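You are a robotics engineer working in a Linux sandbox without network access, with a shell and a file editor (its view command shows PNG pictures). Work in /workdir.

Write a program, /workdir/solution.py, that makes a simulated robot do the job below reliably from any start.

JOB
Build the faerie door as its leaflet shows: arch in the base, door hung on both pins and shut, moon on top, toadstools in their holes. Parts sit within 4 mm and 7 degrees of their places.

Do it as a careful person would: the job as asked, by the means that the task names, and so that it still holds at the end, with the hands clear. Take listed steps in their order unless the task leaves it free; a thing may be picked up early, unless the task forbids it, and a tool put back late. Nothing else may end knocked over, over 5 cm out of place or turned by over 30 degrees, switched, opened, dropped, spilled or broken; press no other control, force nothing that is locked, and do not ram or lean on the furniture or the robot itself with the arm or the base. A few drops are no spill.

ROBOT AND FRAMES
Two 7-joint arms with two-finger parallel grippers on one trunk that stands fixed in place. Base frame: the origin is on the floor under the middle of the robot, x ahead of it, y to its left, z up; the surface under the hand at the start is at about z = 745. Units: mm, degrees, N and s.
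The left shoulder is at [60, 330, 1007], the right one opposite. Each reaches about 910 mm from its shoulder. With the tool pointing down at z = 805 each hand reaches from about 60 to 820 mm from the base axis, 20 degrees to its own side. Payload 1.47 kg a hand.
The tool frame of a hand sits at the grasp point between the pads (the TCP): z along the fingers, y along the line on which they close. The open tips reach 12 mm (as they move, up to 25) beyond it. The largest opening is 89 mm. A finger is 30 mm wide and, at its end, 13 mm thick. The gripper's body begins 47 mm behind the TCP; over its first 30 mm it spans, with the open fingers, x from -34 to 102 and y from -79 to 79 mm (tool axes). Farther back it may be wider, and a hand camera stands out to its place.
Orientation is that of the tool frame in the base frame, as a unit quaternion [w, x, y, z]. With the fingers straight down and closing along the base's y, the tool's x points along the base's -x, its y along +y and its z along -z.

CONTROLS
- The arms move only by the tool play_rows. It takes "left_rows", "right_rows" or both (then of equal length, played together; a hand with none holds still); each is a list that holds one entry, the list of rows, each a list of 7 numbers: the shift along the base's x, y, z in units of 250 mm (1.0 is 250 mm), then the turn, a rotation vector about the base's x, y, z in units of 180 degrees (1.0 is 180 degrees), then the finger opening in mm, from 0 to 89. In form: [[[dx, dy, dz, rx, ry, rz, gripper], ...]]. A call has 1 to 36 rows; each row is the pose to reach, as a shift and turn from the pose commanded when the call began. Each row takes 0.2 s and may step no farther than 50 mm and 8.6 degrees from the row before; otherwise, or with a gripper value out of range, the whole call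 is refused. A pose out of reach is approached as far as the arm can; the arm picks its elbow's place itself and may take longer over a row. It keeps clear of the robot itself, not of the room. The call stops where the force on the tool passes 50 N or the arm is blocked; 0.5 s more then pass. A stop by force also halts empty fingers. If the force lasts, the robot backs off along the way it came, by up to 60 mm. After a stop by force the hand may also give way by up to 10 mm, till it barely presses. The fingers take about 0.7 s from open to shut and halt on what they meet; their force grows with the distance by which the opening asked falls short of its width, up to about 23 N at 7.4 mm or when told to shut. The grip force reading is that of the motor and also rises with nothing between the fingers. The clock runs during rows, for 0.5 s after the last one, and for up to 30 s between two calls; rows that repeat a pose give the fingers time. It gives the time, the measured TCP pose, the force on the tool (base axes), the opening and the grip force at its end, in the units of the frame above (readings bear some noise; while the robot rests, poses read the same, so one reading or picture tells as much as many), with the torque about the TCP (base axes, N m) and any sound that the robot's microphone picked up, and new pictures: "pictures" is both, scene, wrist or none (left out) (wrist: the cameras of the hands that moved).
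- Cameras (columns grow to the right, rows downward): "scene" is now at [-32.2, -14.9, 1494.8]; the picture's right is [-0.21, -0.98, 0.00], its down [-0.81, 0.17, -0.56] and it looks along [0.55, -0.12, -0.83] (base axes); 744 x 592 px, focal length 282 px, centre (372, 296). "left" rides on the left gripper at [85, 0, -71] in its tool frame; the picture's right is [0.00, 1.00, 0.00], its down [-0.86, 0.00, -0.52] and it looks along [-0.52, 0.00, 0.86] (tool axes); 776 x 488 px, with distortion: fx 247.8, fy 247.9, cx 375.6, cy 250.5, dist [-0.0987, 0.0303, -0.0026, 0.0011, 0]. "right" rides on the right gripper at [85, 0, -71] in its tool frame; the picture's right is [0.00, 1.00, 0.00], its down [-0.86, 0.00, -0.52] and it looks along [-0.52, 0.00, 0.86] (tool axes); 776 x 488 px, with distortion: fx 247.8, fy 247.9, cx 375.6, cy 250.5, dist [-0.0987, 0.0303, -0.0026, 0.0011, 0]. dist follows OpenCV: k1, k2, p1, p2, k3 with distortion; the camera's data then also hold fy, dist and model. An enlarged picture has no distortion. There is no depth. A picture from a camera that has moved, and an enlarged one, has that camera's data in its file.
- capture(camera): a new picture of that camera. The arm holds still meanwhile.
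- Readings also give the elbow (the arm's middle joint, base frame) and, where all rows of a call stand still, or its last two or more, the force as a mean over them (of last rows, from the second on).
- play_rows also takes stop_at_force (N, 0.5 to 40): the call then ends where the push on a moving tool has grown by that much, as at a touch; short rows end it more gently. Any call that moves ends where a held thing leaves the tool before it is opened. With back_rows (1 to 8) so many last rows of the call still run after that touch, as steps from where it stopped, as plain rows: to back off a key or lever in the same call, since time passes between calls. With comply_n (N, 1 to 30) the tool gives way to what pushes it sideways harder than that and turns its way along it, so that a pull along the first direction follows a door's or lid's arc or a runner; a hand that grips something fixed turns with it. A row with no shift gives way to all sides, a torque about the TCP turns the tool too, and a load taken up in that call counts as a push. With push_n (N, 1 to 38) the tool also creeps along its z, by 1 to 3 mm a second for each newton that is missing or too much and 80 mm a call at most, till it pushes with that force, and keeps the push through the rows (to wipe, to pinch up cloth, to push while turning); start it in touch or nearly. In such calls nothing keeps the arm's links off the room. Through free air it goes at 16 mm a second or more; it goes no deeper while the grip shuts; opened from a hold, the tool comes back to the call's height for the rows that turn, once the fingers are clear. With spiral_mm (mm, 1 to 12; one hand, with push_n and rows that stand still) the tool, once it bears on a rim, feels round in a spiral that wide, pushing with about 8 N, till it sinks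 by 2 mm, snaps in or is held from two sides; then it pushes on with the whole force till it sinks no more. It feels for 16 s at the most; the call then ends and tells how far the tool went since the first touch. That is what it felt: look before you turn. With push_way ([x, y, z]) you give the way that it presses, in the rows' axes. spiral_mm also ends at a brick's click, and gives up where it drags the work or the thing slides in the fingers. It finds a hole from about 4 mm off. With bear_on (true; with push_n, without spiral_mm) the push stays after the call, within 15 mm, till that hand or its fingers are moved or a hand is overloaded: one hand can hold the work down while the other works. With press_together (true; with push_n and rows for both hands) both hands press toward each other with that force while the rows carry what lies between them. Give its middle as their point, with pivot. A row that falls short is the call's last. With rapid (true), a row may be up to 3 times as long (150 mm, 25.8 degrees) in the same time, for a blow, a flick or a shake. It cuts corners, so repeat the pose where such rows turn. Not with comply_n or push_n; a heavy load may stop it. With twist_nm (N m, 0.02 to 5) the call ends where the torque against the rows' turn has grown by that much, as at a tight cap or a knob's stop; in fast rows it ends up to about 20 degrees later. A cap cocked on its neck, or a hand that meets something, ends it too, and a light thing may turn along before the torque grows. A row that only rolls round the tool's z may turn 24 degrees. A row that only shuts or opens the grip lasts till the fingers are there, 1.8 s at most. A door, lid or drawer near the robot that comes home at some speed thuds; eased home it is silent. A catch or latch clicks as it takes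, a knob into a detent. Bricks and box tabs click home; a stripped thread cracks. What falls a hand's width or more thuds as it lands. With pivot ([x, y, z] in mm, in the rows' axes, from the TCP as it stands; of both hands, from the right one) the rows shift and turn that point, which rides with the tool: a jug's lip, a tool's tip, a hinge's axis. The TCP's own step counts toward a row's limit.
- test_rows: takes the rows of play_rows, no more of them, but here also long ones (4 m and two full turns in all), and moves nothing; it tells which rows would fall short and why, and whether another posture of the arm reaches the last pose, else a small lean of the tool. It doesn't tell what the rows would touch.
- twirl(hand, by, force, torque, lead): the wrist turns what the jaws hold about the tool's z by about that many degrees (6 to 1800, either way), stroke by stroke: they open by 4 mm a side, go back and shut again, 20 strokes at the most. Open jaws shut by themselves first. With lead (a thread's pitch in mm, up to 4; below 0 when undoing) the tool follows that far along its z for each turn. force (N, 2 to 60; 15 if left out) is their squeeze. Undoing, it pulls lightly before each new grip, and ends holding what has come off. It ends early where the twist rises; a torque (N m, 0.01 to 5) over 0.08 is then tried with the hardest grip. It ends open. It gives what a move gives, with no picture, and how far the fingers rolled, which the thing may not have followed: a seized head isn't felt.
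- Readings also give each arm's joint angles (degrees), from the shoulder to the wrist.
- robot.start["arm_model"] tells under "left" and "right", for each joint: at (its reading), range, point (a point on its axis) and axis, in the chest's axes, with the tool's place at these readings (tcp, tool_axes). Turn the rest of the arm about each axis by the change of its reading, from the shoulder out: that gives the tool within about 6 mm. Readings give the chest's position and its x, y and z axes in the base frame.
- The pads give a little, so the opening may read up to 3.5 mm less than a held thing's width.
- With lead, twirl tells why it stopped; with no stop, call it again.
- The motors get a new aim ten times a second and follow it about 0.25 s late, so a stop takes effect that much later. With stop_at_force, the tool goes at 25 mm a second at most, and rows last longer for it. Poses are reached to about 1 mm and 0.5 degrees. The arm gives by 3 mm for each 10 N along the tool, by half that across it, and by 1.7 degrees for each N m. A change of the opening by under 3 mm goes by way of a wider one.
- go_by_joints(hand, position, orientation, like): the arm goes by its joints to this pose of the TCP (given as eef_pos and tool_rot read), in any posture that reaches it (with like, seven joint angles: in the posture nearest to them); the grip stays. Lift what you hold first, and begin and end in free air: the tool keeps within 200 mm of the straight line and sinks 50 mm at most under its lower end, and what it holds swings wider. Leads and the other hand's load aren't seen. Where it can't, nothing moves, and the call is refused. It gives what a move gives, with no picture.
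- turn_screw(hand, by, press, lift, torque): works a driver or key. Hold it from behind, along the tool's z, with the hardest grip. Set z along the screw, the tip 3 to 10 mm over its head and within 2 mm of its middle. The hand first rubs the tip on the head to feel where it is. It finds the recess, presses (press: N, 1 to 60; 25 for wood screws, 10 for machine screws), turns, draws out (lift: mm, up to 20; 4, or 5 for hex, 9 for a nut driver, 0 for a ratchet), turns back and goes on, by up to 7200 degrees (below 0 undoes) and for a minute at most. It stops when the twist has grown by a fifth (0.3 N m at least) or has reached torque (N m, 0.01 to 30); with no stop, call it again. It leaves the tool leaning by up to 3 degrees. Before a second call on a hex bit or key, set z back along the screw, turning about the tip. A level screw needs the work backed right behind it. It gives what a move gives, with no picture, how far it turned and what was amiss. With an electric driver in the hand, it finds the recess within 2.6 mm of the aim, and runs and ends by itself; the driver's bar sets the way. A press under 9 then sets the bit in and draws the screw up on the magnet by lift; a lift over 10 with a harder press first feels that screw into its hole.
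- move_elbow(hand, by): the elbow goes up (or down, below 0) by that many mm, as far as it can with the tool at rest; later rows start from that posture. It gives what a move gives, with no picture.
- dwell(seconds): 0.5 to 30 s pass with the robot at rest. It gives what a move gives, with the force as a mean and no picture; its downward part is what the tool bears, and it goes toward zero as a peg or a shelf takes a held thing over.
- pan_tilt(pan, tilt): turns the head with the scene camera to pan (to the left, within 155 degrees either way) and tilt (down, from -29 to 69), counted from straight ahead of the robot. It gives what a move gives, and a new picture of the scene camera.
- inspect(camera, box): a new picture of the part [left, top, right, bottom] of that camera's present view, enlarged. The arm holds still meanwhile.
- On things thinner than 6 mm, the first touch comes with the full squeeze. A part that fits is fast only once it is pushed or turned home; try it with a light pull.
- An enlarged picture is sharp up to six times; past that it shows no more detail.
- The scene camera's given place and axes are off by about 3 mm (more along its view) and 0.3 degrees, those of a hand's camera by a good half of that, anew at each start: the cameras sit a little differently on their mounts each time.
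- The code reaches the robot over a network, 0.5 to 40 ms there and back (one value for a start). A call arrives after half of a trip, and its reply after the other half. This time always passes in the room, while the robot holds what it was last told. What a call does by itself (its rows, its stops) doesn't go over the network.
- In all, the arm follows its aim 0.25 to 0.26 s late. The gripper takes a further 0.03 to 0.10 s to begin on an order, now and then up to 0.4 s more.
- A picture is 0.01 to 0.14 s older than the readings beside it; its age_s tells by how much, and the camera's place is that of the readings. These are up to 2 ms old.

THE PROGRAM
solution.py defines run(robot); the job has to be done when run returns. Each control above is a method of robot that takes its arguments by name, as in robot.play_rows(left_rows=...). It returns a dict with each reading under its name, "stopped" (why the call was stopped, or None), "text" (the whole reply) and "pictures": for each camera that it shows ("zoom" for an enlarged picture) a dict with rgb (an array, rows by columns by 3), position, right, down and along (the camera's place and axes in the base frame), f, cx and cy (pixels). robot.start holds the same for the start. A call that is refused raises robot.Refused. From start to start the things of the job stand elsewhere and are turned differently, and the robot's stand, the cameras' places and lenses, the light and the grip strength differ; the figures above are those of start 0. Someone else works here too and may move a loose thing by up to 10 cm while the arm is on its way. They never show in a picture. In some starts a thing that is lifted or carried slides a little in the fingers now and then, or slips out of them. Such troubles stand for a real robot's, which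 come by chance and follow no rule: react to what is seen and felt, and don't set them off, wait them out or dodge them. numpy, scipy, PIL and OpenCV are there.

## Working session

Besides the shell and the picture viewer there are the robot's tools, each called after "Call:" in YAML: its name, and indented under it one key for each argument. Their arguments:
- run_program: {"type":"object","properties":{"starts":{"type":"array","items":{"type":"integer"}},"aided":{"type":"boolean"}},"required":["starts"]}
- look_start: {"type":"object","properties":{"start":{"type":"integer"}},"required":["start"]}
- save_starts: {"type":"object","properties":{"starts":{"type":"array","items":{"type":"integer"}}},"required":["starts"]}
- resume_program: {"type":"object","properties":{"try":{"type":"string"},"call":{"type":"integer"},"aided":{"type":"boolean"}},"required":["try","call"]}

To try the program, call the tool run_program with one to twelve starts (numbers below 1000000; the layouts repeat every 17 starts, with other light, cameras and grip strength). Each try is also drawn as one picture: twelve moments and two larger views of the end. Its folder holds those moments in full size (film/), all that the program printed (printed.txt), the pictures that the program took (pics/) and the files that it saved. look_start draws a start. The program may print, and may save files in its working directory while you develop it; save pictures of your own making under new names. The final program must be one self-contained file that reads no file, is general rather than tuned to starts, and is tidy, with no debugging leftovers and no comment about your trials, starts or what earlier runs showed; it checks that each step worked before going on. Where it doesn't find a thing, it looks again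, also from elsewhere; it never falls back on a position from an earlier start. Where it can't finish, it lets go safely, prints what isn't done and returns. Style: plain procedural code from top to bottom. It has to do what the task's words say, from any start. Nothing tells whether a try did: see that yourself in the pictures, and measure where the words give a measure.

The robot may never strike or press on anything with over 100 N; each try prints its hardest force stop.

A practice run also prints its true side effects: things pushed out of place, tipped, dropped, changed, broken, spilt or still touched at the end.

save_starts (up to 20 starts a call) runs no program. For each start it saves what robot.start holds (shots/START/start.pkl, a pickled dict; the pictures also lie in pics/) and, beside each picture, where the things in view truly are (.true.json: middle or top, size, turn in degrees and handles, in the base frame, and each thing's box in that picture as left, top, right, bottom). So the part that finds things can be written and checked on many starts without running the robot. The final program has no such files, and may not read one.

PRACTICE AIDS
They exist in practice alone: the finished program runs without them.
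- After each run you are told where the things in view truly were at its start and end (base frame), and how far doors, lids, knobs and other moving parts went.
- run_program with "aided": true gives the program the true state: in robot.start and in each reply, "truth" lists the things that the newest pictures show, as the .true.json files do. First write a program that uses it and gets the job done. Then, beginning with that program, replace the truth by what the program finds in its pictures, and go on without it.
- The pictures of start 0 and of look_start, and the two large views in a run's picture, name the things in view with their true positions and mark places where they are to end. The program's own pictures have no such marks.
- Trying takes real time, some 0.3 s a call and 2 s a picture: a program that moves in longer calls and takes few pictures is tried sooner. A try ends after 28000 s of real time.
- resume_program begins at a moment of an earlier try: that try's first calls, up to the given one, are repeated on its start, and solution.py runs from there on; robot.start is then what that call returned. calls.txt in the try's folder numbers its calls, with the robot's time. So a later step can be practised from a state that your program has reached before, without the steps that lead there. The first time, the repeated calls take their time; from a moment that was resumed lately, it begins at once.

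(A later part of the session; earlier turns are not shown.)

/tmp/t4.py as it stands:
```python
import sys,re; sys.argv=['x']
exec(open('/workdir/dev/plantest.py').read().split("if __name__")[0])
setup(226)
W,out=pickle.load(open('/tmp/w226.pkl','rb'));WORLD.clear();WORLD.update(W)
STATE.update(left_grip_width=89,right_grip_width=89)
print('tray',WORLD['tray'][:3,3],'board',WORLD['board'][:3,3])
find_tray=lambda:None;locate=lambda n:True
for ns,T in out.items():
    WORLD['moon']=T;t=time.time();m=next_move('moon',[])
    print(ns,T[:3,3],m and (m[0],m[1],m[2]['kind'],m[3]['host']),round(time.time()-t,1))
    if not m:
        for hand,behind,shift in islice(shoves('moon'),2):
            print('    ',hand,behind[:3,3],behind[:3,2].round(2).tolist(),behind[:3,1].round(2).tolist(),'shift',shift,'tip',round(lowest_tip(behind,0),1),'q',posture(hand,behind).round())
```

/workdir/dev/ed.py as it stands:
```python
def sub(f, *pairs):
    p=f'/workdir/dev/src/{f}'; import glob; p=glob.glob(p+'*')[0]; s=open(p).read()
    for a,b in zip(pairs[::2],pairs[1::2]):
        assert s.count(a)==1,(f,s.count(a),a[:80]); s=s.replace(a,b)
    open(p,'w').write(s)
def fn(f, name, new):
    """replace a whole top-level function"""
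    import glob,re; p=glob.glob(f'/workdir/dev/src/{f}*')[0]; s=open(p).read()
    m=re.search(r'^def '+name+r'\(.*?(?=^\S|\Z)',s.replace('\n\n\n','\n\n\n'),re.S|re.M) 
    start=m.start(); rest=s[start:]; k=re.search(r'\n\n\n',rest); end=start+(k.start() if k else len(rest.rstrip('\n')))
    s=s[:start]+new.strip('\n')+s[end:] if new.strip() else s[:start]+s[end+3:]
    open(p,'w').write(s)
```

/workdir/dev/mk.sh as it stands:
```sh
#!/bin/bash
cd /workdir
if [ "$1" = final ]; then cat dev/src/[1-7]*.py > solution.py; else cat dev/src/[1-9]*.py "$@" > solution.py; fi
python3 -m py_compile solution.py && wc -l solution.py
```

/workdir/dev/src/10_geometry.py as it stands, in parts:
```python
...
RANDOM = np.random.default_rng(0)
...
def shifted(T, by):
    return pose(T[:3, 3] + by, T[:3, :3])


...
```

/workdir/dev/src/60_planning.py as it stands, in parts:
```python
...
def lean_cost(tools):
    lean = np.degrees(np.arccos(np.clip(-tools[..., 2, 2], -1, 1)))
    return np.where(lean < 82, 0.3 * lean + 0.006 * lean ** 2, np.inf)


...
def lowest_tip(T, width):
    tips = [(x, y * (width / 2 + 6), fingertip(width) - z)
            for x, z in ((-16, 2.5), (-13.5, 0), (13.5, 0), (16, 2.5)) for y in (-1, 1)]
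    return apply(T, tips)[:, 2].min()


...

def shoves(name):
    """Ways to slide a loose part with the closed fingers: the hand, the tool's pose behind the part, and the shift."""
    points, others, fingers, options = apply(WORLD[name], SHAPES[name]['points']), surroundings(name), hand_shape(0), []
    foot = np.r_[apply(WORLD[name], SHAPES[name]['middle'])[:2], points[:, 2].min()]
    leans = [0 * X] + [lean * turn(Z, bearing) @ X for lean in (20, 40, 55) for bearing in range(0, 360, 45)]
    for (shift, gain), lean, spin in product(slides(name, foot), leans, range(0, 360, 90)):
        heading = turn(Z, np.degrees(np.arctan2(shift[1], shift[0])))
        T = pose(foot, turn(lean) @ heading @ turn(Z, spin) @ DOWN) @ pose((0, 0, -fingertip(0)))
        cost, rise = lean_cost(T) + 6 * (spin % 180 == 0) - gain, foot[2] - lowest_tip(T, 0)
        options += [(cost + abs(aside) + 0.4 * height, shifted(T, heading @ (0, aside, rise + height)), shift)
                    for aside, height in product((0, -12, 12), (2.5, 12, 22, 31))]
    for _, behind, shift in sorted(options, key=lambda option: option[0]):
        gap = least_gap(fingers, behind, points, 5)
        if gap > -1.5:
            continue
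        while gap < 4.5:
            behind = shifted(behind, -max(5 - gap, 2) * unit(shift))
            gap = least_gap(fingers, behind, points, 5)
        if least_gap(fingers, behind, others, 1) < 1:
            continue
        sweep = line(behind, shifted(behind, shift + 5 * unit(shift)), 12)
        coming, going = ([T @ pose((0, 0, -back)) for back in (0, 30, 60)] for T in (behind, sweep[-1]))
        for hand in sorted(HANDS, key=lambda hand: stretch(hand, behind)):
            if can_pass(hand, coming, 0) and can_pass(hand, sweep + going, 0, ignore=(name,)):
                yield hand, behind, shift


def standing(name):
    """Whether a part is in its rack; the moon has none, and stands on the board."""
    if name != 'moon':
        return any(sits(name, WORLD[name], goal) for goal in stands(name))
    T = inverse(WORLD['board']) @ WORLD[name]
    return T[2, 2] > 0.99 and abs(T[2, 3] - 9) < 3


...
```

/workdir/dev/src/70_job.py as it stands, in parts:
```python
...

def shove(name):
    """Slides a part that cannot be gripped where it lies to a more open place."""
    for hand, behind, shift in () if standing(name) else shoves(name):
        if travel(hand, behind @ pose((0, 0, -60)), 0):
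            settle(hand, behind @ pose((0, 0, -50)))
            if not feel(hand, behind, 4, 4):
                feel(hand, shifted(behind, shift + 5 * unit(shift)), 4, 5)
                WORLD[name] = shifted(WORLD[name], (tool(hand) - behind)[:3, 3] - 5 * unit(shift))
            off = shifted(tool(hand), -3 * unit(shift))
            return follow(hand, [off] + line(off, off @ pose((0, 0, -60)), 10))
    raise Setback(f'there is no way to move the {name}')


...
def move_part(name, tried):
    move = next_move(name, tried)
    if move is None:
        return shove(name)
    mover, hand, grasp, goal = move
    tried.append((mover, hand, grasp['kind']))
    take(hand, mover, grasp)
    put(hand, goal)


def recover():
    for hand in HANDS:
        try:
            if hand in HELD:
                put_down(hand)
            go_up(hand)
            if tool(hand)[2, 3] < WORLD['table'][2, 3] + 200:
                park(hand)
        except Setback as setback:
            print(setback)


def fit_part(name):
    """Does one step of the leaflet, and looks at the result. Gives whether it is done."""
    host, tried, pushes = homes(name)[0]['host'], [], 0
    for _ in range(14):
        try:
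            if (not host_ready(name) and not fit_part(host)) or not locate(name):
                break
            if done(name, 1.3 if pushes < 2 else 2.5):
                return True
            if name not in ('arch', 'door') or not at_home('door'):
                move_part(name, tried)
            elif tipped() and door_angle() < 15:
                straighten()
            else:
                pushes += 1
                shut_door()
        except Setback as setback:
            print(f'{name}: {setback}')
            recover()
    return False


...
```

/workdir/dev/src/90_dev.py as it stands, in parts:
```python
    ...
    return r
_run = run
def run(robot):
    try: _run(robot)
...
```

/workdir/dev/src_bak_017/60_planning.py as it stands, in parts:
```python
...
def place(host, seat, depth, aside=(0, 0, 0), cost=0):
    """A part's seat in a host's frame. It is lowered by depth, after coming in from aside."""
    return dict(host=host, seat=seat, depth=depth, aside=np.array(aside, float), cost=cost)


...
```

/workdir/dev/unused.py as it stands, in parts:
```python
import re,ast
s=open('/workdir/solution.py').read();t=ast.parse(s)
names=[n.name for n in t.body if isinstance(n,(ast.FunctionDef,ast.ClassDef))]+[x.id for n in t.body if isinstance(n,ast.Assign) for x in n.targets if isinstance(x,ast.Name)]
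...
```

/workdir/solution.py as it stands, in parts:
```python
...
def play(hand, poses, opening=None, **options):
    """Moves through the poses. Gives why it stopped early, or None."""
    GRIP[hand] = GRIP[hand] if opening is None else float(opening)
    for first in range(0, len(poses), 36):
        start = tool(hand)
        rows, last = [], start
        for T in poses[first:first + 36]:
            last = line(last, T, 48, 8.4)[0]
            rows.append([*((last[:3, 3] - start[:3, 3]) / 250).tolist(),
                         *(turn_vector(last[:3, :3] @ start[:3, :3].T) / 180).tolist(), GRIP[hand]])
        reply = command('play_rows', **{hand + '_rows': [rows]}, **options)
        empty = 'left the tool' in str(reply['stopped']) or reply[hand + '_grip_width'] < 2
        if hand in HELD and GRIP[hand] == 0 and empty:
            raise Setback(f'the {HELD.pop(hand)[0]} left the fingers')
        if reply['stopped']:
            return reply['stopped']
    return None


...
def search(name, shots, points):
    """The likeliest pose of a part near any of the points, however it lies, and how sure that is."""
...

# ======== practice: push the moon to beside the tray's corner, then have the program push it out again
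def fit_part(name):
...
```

```bash
cd /workdir; for s in 226 5; do echo == $s; awk '/ shove /{p=1} p' runs/062_start$s/log.txt | grep -v 'sure 0\.[0123]\|route\|measure base' | awk '/ locate moon/{q=1} / shove /{q=0} !q || /measure moon/' | awk '!(/measure moon/ && seen[$1]++)' | cut -c1-270; done
```

```text
== 226
 47  108s  shove moon 
 48  109s   play r 6 <377.9,-292.1,1091.0 yaw119.8 z(0.128,-0.223,-0.97)> e [-1.2  0.3 -1. ] 0.0 F [ 0.  -1.1 -0.4] w 88.7 q [ 36 -36 -13 129 -22  85 -92]   
 51  117s   play l 25 <353.1,-260.4,840.5 yaw-49.1 z(-0.000,-0.342,-0.94)> e [-1.2  0.5  0. ] 0.3 F [0.3 0.4 0.1] w 0.1 q [50 34 13 99  4 30  6]   
 52  117s   play l 1 <353.1,-263.8,831.1 yaw-49.1 z(-0.000,-0.342,-0.94)> e [ 0.4 -0.3  0.2] 0.3 F [ 1.1  1.  -0.3] w 0.1 q [50 36 13 98  5 30  6]   
 53  120s   play l 13 <353.1,-280.9,784.1 yaw-49.1 z(-0.000,-0.342,-0.94)> e [0.4 0.4 0.3] 0.3 F [-0.3  0.5  1. ] w 0.1 q [52 43 12 94  3 26  6] 4  
 54  123s   play l 23 <284.0,-337.1,784.1 yaw-49.1 z(-0.000,-0.342,-0.94)> e [31.8 25.6 -0.4] 0.3 F [-0.3 -0.3 -0.4] w 0.1 q [58 45 11 90  2 27 12] 5 ose now lies on the row's line, as far along as the tool got 
 55  124s   play l 10 <318.1,-289.0,840.1 yaw-49.4 z(-0.000,-0.343,-0.94)> e [1.1 0.  0.5] 0.0 F [ 0.1 -0.5  0.5] w 0.1 q [55 36 12 96  3 31 11]   
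 62  137s    measure moon [#18,#19] <309.5,-323.0,752.9 yaw73.0 z(0.954,-0.293,-0.06)> sure 0.68 moved [ 3.1 13.2] ERR[-0.3 -0.3 -0.2] tilt93.6/93 yaw-180.0
 62  138s  shove moon 
 63  144s   play r 30 <379.3,-330.5,831.1 yaw116.2 z(-0.242,0.242,-0.94)> e [-0.9 -0.3  0.1] 0.1 F [ 0.1 -0.2  0.2] w 0.3 q [  38   -5  -45  144   10   55 -131]   
 64  145s   play r 1 <376.9,-328.1,821.7 yaw116.2 z(-0.242,0.242,-0.94)> e [-0.4 -0.8 -0.4] 0.2 F [-0.3 -0.4 -0.5] w 0.3 q [  38   -3  -45  145   12   54 -132]   
 65  145s   play r 1 <376.9,-328.1,821.7 yaw116.2 z(-0.242,0.242,-0.94)> e [ 0.7  0.4 -0. ] 0.5 F [-0.4  0.5 -0.6] w 0.3 q [  38   -3  -45  145   13   54 -133]   
 66  146s   play r 1 <376.9,-328.1,821.7 yaw116.2 z(-0.242,0.242,-0.94)> e [-0.2  0.6 -0. ] 0.1 F [-0.2  0.2  0.8] w 0.3 q [  38   -4  -45  145   12   54 -132]   
 67  147s   play r 13 <364.8,-316.0,774.8 yaw116.2 z(-0.242,0.242,-0.94)> e [ 0.8 -0.7  0.2] 0.3 F [-0.6  0.2 -0.1] w 0.3 q [  39    4  -43  149   22   46 -140] 4  
 68  148s   play r 17 <307.1,-345.7,774.8 yaw116.2 z(-0.242,0.242,-0.94)> e [47.8 23.9  1.3] 0.1 F [ 0.1 -1.6  0.3] w 0.3 q [  38    2  -43  151   20   45 -139] 5 ose now lies on the row's line, as far along as the tool got 
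 69  150s   play r 10 <372.2,-334.9,832.5 yaw116.2 z(-0.243,0.241,-0.94)> e [-0.3  0.4  0.1] 0.2 F [0.  0.2 0.9] w 0.3 q [  36   -7  -44  146    9   56 -131]   
 73  159s   measure moon [#20,#21] <301.1,-327.9,753.0 yaw73.9 z(0.960,-0.277,-0.05)> sure 0.69 moved [3.6 1.4] ERR[0.4 0.2 0.1] tilt92.8/93 yaw179.9
 73  159s  shove moon 
 74  163s   play r 14 <329.3,-350.7,1090.4 yaw-59.8 z(-0.133,0.223,-0.97)> e [-0.5 -0.1 -0.1] 0.1 F [-0.4  0.  -0.5] w 88.6 q [  4 -33 -13 125   5  96  54]   
 77  170s   play l 27 <302.9,-302.7,831.8 yaw-103.4 z(-0.242,-0.242,-0.94)> e [-0.5 -0.3  0.5] 0.5 F [ 0.1 -0.1 -0.2] w 0.1 q [ 52  46  17  78  10  51 -47]   
 78  170s   play l 1 <300.4,-305.1,822.4 yaw-103.4 z(-0.242,-0.242,-0.94)> e [ 0.8 -0.4  1. ] 0.5 F [0.5 0.7 0.6] w 0.1 q [ 53  47  16  78   9  50 -47]   
 79  171s   play l 1 <300.4,-305.1,822.4 yaw-103.4 z(-0.242,-0.242,-0.94)> e [-0.6  1.3 -0.6] 0.4 F [ 0.1  0.3 -0.8] w 0.1 q [ 52  46  17  79  10  50 -47]   
 80  172s   play l 1 <300.4,-305.1,822.4 yaw-103.4 z(-0.242,-0.242,-0.94)> e [-0.3 -0.9 -0.1] 0.5 F [-0.9 -0.5  1.3] w 0.1 q [ 53  47  16  78   9  51 -46]   
 81  174s   play l 13 <288.4,-317.2,775.4 yaw-103.4 z(-0.242,-0.242,-0.94)> e [ 1.  -0.1 -0.3] 0.4 F [ 0.5  0.6 -0.5] w 0.1 q [ 54  52  16  76   8  46 -47] 4  
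 82  175s   play l 6 <312.5,-323.7,775.4 yaw-103.4 z(-0.242,-0.242,-0.94)> e [-0.3  1.  -0.3] 0.4 F [0.4 0.1 0.4] w 0.1 q [ 54  56  16  70   8  50 -48] 5  
 83  176s   play l 10 <324.2,-307.3,831.4 yaw-103.1 z(-0.248,-0.243,-0.94)> e [ 0.  -0.4  1.1] 0.1 F [0.2 1.4 0.2] w 0.1 q [ 51  49  17  73   8  54 -48]   
 90  190s   measure moon [#22,#23] <319.0,-332.8,752.8 yaw73.1 z(0.956,-0.290,-0.05)> sure 0.73 moved [1.3 1.8] ERR[ 0.2  0.  -0.1] tilt93.0/93 yaw179.1
 90  190s  shove moon 
 91  193s   play r 14 <348.9,-319.3,1089.7 yaw59.9 z(-0.126,-0.222,-0.97)> e [0.5 0.7 0.1] 0.1 F [-0.4  0.2 -0.4] w 88.6 q [ 25 -29  -9 123 -15  97 -43]   
 94  201s   play l 27 <297.2,-308.6,831.2 yaw-90.0 z(-0.000,-0.342,-0.94)> e [-0.8  0.4 -0.5] 0.3 F [-0.5 -0.5  0.5] w 0.1 q [ 55  39  16  93  -3  30 -22]   
 95  202s   play l 1 <297.2,-312.1,821.8 yaw-90.0 z(-0.000,-0.342,-0.94)> e [ 1.3 -0.6 -0.5] 0.3 F [ 0.9 -0.5  1.2] w 0.1 q [ 56  41  15  92  -4  30 -22]   
 96  202s   play l 1 <297.2,-312.1,821.8 yaw-90.0 z(-0.000,-0.342,-0.94)> e [-0.4 -0.5  0.6] 0.3 F [-0.3  1.3  0.4] w 0.1 q [ 56  40  15  92  -4  30 -21]   
 97  203s   play l 1 <297.2,-312.1,821.8 yaw-90.0 z(-0.000,-0.342,-0.94)> e [ 0.8  0.6 -0.4] 0.3 F [0.1 0.3 0. ] w 0.1 q [ 55  40  16  92  -3  30 -22]   
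 98  206s   play l 13 <297.2,-329.2,774.8 yaw-90.0 z(-0.000,-0.342,-0.94)> e [-0.7  0.3  0.3] 0.3 F [0.4 0.3 0.9] w 0.1 q [ 58  48  14  87  -5  28 -21] 4  
 99  209s   play l 22 <382.2,-329.2,774.8 yaw-90.0 z(-0.000,-0.342,-0.94)> e [0.2 0.2 0.6] 0.1 F [-0.9 -0.8 -0.2] w 0.1 q [ 51  56  15  74  -4  34 -28] 5  
100  210s   play l 10 <379.3,-308.4,831.7 yaw-90.0 z(0.001,-0.344,-0.94)> e [0.3 1.7 0.7] 0.0 F [-0.2 -1.   0.4] w 0.1 q [ 49  46  17  82  -3  37 -29]   
107  224s   measure moon [#24,#25] <395.2,-338.1,752.6 yaw88.7 z(0.998,-0.025,-0.05)> sure 0.69 moved [ 6.9 15.7] ERR[ 0.1  0.4 -0.4] tilt93.1/93 yaw179.7
== 5
 48  110s  shove moon 
 49  113s   play r 6 <384.6,-290.7,1089.7 yaw120.1 z(0.124,-0.225,-0.97)> e [-1.3  0.4  0.5] 0.3 F [-0.1  1.1 -0.2] w 88.8 q [ 36 -34 -13 128 -22  85 -93]   
 52  123s   play l 28 <405.2,-255.4,821.1 yaw-142.8 z(-0.455,-0.455,-0.77)> e [ 0.4 -0.7 -0.5] 0.4 F [ 0.1  0.4 -0.3] w 0.0 q [  39   51   14   74   34   58 -112]   
 53  124s   play l 1 <400.6,-259.9,813.4 yaw-142.8 z(-0.455,-0.455,-0.77)> e [-0.1  0.8  1.6] 0.4 F [-0.1  0.1  0.3] w 0.0 q [  39   52   15   74   35   57 -113]   
 54  124s   play l 1 <400.6,-259.9,813.4 yaw-142.8 z(-0.455,-0.455,-0.77)> e [-0.1  0.8 -0.7] 0.3 F [ 0.4 -0.3 -0.2] w 0.0 q [  40   52   14   74   34   58 -112]   
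 55  124s   play l 1 <400.6,-259.9,813.4 yaw-142.8 z(-0.455,-0.455,-0.77)> e [0.2 0.1 0.4] 0.5 F [0.2 0.5 0.1] w 0.0 q [  39   52   15   75   35   57 -113]   
 56  126s   play l 13 <377.9,-282.6,775.1 yaw-142.8 z(-0.455,-0.455,-0.77)> e [3.6 1.5 6.6] 0.1 F [0.8 0.7 1.1] w 0.0 q [  43   56   14   72   36   54 -112] 4 ose now lies on the row's line, as far along as the tool got 
 57  128s   play l 10 <411.2,-252.0,827.6 yaw-142.9 z(-0.456,-0.454,-0.77)> e [-0.7  1.3  0.1] 0.0 F [ 0.2 -0.2  0. ] w 0.0 q [  39   51   14   74   35   60 -112]   
 64  144s   measure moon [#18,#19] <326.5,-289.8,753.4 yaw41.1 z(0.657,-0.752,-0.06)> sure 0.75 moved [0.4 0.5] ERR[ 0.3 -0.3  0.3] tilt93.6/93 yaw179.1
 64  144s  shove moon 
 65  146s   play r 14 <349.3,-286.1,1089.1 yaw59.9 z(-0.135,-0.222,-0.97)> e [0.  0.5 0.4] 0.1 F [0.1 0.1 0.2] w 88.8 q [ 33 -27 -11 121 -14  98 -37]   
 68  154s   play l 25 <353.2,-260.4,841.1 yaw-49.2 z(-0.000,-0.342,-0.94)> e [0.5 0.5 0.4] 0.2 F [ 0.1  0.  -0.3] w 0.0 q [49 34 14 98  4 31  6]   
 69  154s   play l 1 <353.2,-263.8,831.7 yaw-49.2 z(-0.000,-0.342,-0.94)> e [ 1.1  0.3 -0.3] 0.3 F [-0.9  0.1  0.5] w 0.0 q [50 36 14 98  3 30  7]   
 70  155s   play l 1 <353.2,-263.8,831.7 yaw-49.2 z(-0.000,-0.342,-0.94)> e [-0.3 -1.  -0. ] 0.2 F [-0.2 -0.6 -0.1] w 0.0 q [50 36 14 97  3 30  6]   
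 71  155s   play l 1 <353.2,-263.8,831.7 yaw-49.2 z(-0.000,-0.342,-0.94)> e [-0.7  0.6 -0.2] 0.2 F [ 0.7 -0.4  0.8] w 0.0 q [50 36 14 98  3 30  6]   
 72  157s   play l 13 <353.2,-280.9,784.8 yaw-49.2 z(-0.000,-0.342,-0.94)> e [-0.4 -0.  -0.5] 0.3 F [ 0.7  0.4 -0.1] w 0.0 q [52 43 13 94  2 26  8] 4  
 73  159s   play l 23 <284.0,-337.1,784.8 yaw-49.2 z(-0.000,-0.342,-0.94)> e [33.4 27.4  0.4] 0.3 F [0.1 0.3 0.8] w 0.0 q [57 45 12 90  1 27 13] 5 ose now lies on the row's line, as far along as the tool got 
 74  162s   play l 11 <319.7,-287.4,841.6 yaw-48.9 z(0.000,-0.340,-0.94)> e [ 0.8 -0.6 -0.6] 0.0 F [-0.4 -0.1  0.5] w 0.0 q [55 36 13 96  2 31 12]   
 81  176s    measure moon [#20,#21] <320.6,-315.8,753.6 yaw78.5 z(0.977,-0.201,-0.07)> sure 0.78 moved [2.6 5.8] ERR[0.2 0.6 0.4] tilt93.9/93 yaw-179.5
 85  185s   measure moon [#22,#23] <320.6,-316.1,752.9 yaw78.2 z(0.978,-0.204,-0.05)> sure 0.70 moved [0.9 2.9] ERR[ 0.2  0.2 -0.1] tilt93.0/93 yaw-179.8
 85  186s  shove moon 
 86  190s   play r 12 <335.6,-314.5,1096.7 yaw150.0 z(-0.002,-0.008,-1.00)> e [-0.6 -0.   0.7] 0.2 F [-0.9  0.1  0.1] w 88.8 q [  43  -45  -24  128  -17   94 -126]   
 89  198s   play l 27 <322.0,-289.6,831.5 yaw-103.4 z(-0.242,-0.242,-0.94)> e [-0.2  0.9 -1.2] 0.3 F [-1.1 -0.2  0.1] w 0.0 q [ 50  45  17  80   9  51 -49]   
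 90  199s   play l 1 <319.6,-292.0,822.1 yaw-103.4 z(-0.242,-0.242,-0.94)> e [-0.3  0.1  0.2] 0.3 F [-0.5  0.2 -0.6] w 0.0 q [ 50  46  17  79   9  51 -49]   
 91  201s   play l 13 <307.5,-304.1,775.1 yaw-103.4 z(-0.242,-0.242,-0.94)> e [ 1.1 -1.5  0.9] 0.4 F [-0.2 -0.1 -0.9] w 0.0 q [ 53  52  15  78  11  46 -50] 4  
 92  205s   play l 19 <380.0,-323.5,775.1 yaw-103.4 z(-0.242,-0.242,-0.94)> e [ 0.   0.8 -0.4] 0.5 F [-0.3 -0.8 -0.3] w 0.0 q [ 52  65  14  53   8  58 -52] 5  
 93  207s   play l 10 <391.2,-307.2,831.1 yaw-103.2 z(-0.236,-0.246,-0.94)> e [ 0.1 -0.6 -0. ] 0.2 F [-0.1 -0.2  0.6] w 0.0 q [ 50  58  14  56   8  63 -52]   
100  222s   measure moon [#24,#25] <386.2,-334.3,753.7 yaw73.9 z(0.958,-0.279,-0.07)> sure 0.79 moved [2.5 5.2] ERR[ 0.5 -0.3  0.5] tilt93.8/93 yaw-179.1
100  222s  shove moon 
101  225s   play r 14 <426.2,-338.0,1089.1 yaw-0.1 z(-0.258,-0.004,-0.97)> e [-0.9  0.4 -1.6] 0.1 F [-0.3  0.1 -0.2] w 88.8 q [ 17  -9 -16 105  -2  99   2]   
104  232s   play l 27 <366.2,-309.9,831.3 yaw-90.0 z(-0.000,-0.342,-0.94)> e [ 0.2  0.1 -0.3] 0.5 F [-0.8  0.2 -0.8] w 0.0 q [ 52  45  14  83   0  36 -29]   
105  232s   play l 1 <366.2,-313.4,821.9 yaw-90.0 z(-0.000,-0.342,-0.94)> e [ 1.  -0.5  1. ] 0.5 F [ 0.  -0.2 -0.2] w 0.0 q [ 52  46  14  82  -1  36 -28]   
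106  233s   play l 1 <366.2,-313.4,821.9 yaw-90.0 z(-0.000,-0.342,-0.94)> e [-0.6  0.8 -0.3] 0.3 F [-0.3  0.9 -0.1] w 0.0 q [ 52  46  14  82  -1  36 -29]   
107  233s   play l 1 <366.2,-313.4,821.9 yaw-90.0 z(-0.000,-0.342,-0.94)> e [ 0.3 -1.   0.1] 0.4 F [-0.2 -0.6 -0.1] w 0.0 q [ 52  46  14  82   0  35 -30]   
108  235s   play l 13 <366.2,-330.5,775.0 yaw-90.0 z(-0.000,-0.342,-0.94)> e [-1.4 -0.  -0.3] 0.5 F [0.7 0.  0.6] w 0.0 q [ 54  54  13  77  -2  32 -28] 4  
109  236s   play l 7 <391.2,-330.5,775.0 yaw-90.0 z(-0.000,-0.342,-0.94)> e [0.4 0.2 0.4] 0.4 F [-0.3 -0.8  0.2] w 0.0 q [ 52  57  14  71  -2  36 -31] 5  
110  238s   play l 11 <388.9,-309.7,831.7 yaw-90.2 z(-0.005,-0.344,-0.94)> e [ 0.3  0.9 -0.6] 0.0 F [-0.4 -0.2  0.9] w 0.0 q [ 50  47  15  79  -1  38 -31]   
117  253s   measure moon [#26,#27] <404.1,-336.5,753.5 yaw85.1 z(0.995,-0.087,-0.06)> sure 0.71 moved [ 3.5 11.2] ERR[-0.  -0.1  0.5] tilt93.3/93 yaw-179.9
```

```bash
cd /workdir; cat > /tmp/t5.py <<'EOF'
import glob,re,collections
C=collections.defaultdict(lambda:[0,0,set()])
multi=[]
for f in sorted(glob.glob('/workdir/runs/0[3-6]*/log.txt')):
    run=f.split('/')[3]
    src=open(f.replace('log.txt','solution.py')).read()
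    if '======== practice' in src or '# drill' in src: continue
    cur=None;sl=[]
    for l in open(f):
        m=re.search(r' take (\w+) (\w+) grasp\((\d), (-?\d+), (\d+)\)',l)
        if m: cur=(m[2],int(m[3]));C[cur][0]+=1
        if '!!' in l and 'left the fingers' in l and cur:
            C[cur][1]+=1;C[cur][2].add(run);sl.append(cur);cur=None
    if len(sl)>1: multi.append((run,sl))
for k in sorted(C): print(k,C[k][0],C[k][1],f'{C[k][1]/C[k][0]:.2f}',len(C[k][2]))
for m in multi: print(m)
EOF
python3 /tmp/t5.py
```

```text
('arch', 0) 132 4 0.03 4
('arch', 1) 3 1 0.33 1
('door', 0) 133 3 0.02 3
('door', 1) 3 0 0.00 0
('moon', 0) 21 0 0.00 0
('moon', 1) 22 4 0.18 3
('moon', 2) 127 10 0.08 9
('purple', 0) 148 6 0.04 6
('purple', 1) 3 0 0.00 0
('red', 0) 137 4 0.03 3
('red', 1) 15 1 0.07 1
('031_start100', [('red', 0), ('red', 0)])
('044_start156', [('moon', 1), ('moon', 1), ('purple', 0)])
('044_start160', [('moon', 2), ('moon', 2)])
('056_start209', [('moon', 2), ('purple', 0)])
('056_start211', [('arch', 0), ('arch', 1)])
('059_start226', [('moon', 2), ('moon', 1)])
```

```bash
cd /workdir; cat > /tmp/e.py <<'EOF'
exec(open('/workdir/dev/ed.py').read())
sub('60', '''def shoves(name):
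    """Ways to slide a loose part with the closed fingers: the hand, the tool's pose behind the part, and the shift."""
''', '''def shoves(name, earlier):
    """Ways to slide a loose part with the closed fingers: the hand, the tool's pose behind the part, and the shift.

    The more earlier shoves there were, the more the choice is left to chance.
    """
''', '''        cost, rise = lean_cost(T) + 6 * (spin % 180 == 0) - gain, foot[2] - lowest_tip(T, 0)
        options += [(cost + abs(aside) + 0.4 * height, shifted(T, heading @ (0, aside, rise + height)), shift)
                    for aside, height in product((0, -12, 12), (2.5, 12, 22, 31))]
''', '''        cost = lean_cost(T) + 6 * (spin % 180 == 0) - gain + RANDOM.uniform(0, 15 * earlier)
        rise = foot[2] - lowest_tip(T, 0)
        options += [(cost + abs(aside) + 0.4 * height, shifted(T, heading @ (0, aside, rise + height)), shift)
                    for aside, height in product((0, -12, 12), (2.5 + 2 * (earlier % 2), 12, 22, 31))]
''')
sub('70', '''def shove(name):
    """Slides a part that cannot be gripped where it lies to a more open place."""
    for hand, behind, shift in () if standing(name) else shoves(name):
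''', '''def shove(name, earlier):
    """Slides a part that cannot be gripped where it lies to a more open place."""
    for hand, behind, shift in () if standing(name) else shoves(name, earlier):
''', '''    if move is None:
        return shove(name)
''', '''    if move is None:
        tried.append((name, None, None))
        return shove(name, tried.count(tried[-1]) - 1)
''', "    for _ in range(14):\n", "    for _ in range(24):\n",
'''    except Setback as setback:
        print(setback)
        recover()
    print('Not done''', '''    except Exception as fault:
        print(fault)
        recover()
    print('Not done''')
EOF
python3 /tmp/e.py; awk 'length>120' dev/src/[1-7]*; tail -22 dev/src/70_job.py
```

```text
    return step()


def run(robot):
    STATE.update(robot.start, robot=robot)
    GRIP.update(left=89.0, right=89.0)
    MOUNT.update({hand: inverse(tool(hand)) @ camera_pose(robot.start['pictures'][hand]) for hand in HANDS})
    MOUNT['scene'] = pose()
    WORLD.update(table=pose((480, -40, 745)), wall=pose(), bounds=pose())
    left = list(PARTS)
    try:
        persist(prepare)
        while left and fit_part(left[0]):
            left.pop(0)
        if not left:
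            left = persist(touch_up)
        for hand in HANDS:
            park(hand)
    except Exception as fault:
        print(fault)
        recover()
    print('Not done: ' + ', '.join(left) if left else 'The faerie door is built.')
```

```bash
cd /workdir; cat > /tmp/e.py <<'EOF'
exec(open('/workdir/dev/ed.py').read())
sub('70', '''        tried.append((name, None, None))
        return shove(name, tried.count(tried[-1]) - 1)
''', '''        earlier = tried.count((name, None, 'shove'))
        tried.append((name, None, 'shove'))
        return shove(name, earlier)
''')
sub('90', '''_run = run
''', '''_recover = recover
def recover():
    import sys
    if not isinstance(sys.exc_info()[1], Setback): _tb.print_exc(file=_LOG); print(_tb.format_exc()[-700:])
    _recover()
_run = run
''')
EOF
python3 /tmp/e.py; sed -i "s/shoves('moon')/shoves('moon',k)/; s/for hand,behind,shift in islice(shoves('moon',k),2):/for k in range(4):\n          for hand,behind,shift in islice(shoves('moon',k),1):/; s/^for ns,T in out.items():/for ns,T in list(out.items())[:2]:/" /tmp/t4.py; python3 /tmp/t4.py; dev/mk.sh
```

```text
tray [ 427.6 -529.1  744. ] board [424.4 -46.3 744. ]
(232, 234) [ 288.5 -358.4  751.3] None 4.9
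     left [ 237.8 -364.9  774.2] [-0.0, -0.34, -0.94] [-0.97, -0.24, 0.09] shift [77.3 20.7  0. ] tip 746.7 q [75. 50.  0. 82. 11. 29. -9.]
     left [ 239.9 -364.3  776.2] [-0.0, -0.34, -0.94] [-0.97, -0.24, 0.09] shift [77.3 20.7  0. ] tip 748.7 q [75. 50.  0. 82. 11. 29. -9.]
     left [ 237.7 -364.9  772.4] [-0.0, -0.34, -0.94] [0.26, -0.91, 0.33] shift [77.3 20.7  0. ] tip 746.7 q [75. 50.  0. 82. 11. 29. 81.]
     left [ 245.  -371.6  775.3] [-0.0, -0.34, -0.94] [0.5, -0.81, 0.3] shift [43.3 25.   0. ] tip 748.7 q [74. 52.  0. 79. 10. 31. 96.]
(254, 256) [ 299.  -359.3  752.6] None 4.1
     left [ 248.  -361.   773.6] [-0.0, -0.34, -0.94] [-0.97, -0.24, 0.09] shift [77.3 20.7  0. ] tip 746.1 q [ 74.  50.   0.  82.  11.  29. -10.]
     left [ 242.6 -374.9  775.6] [-0.0, -0.34, -0.94] [-0.87, -0.47, 0.17] shift [43.3 25.   0. ] tip 748.1 q [75. 52.  0. 78. 10. 31.  7.]
     left [ 249.1 -385.3  773.3] [-0.0, -0.34, -0.94] [0.71, 0.66, -0.24] shift [21.2 21.2  0. ] tip 746.1 q [  74.   55.    0.   73.   10.   33. -158.]
     left [ 249.4 -360.7  775.6] [-0.0, -0.34, -0.94] [-0.97, -0.24, 0.09] shift [77.3 20.7  0. ] tip 748.1 q [ 74.  50.   0.  82.  11.  29. -10.]
2250 solution.py
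```

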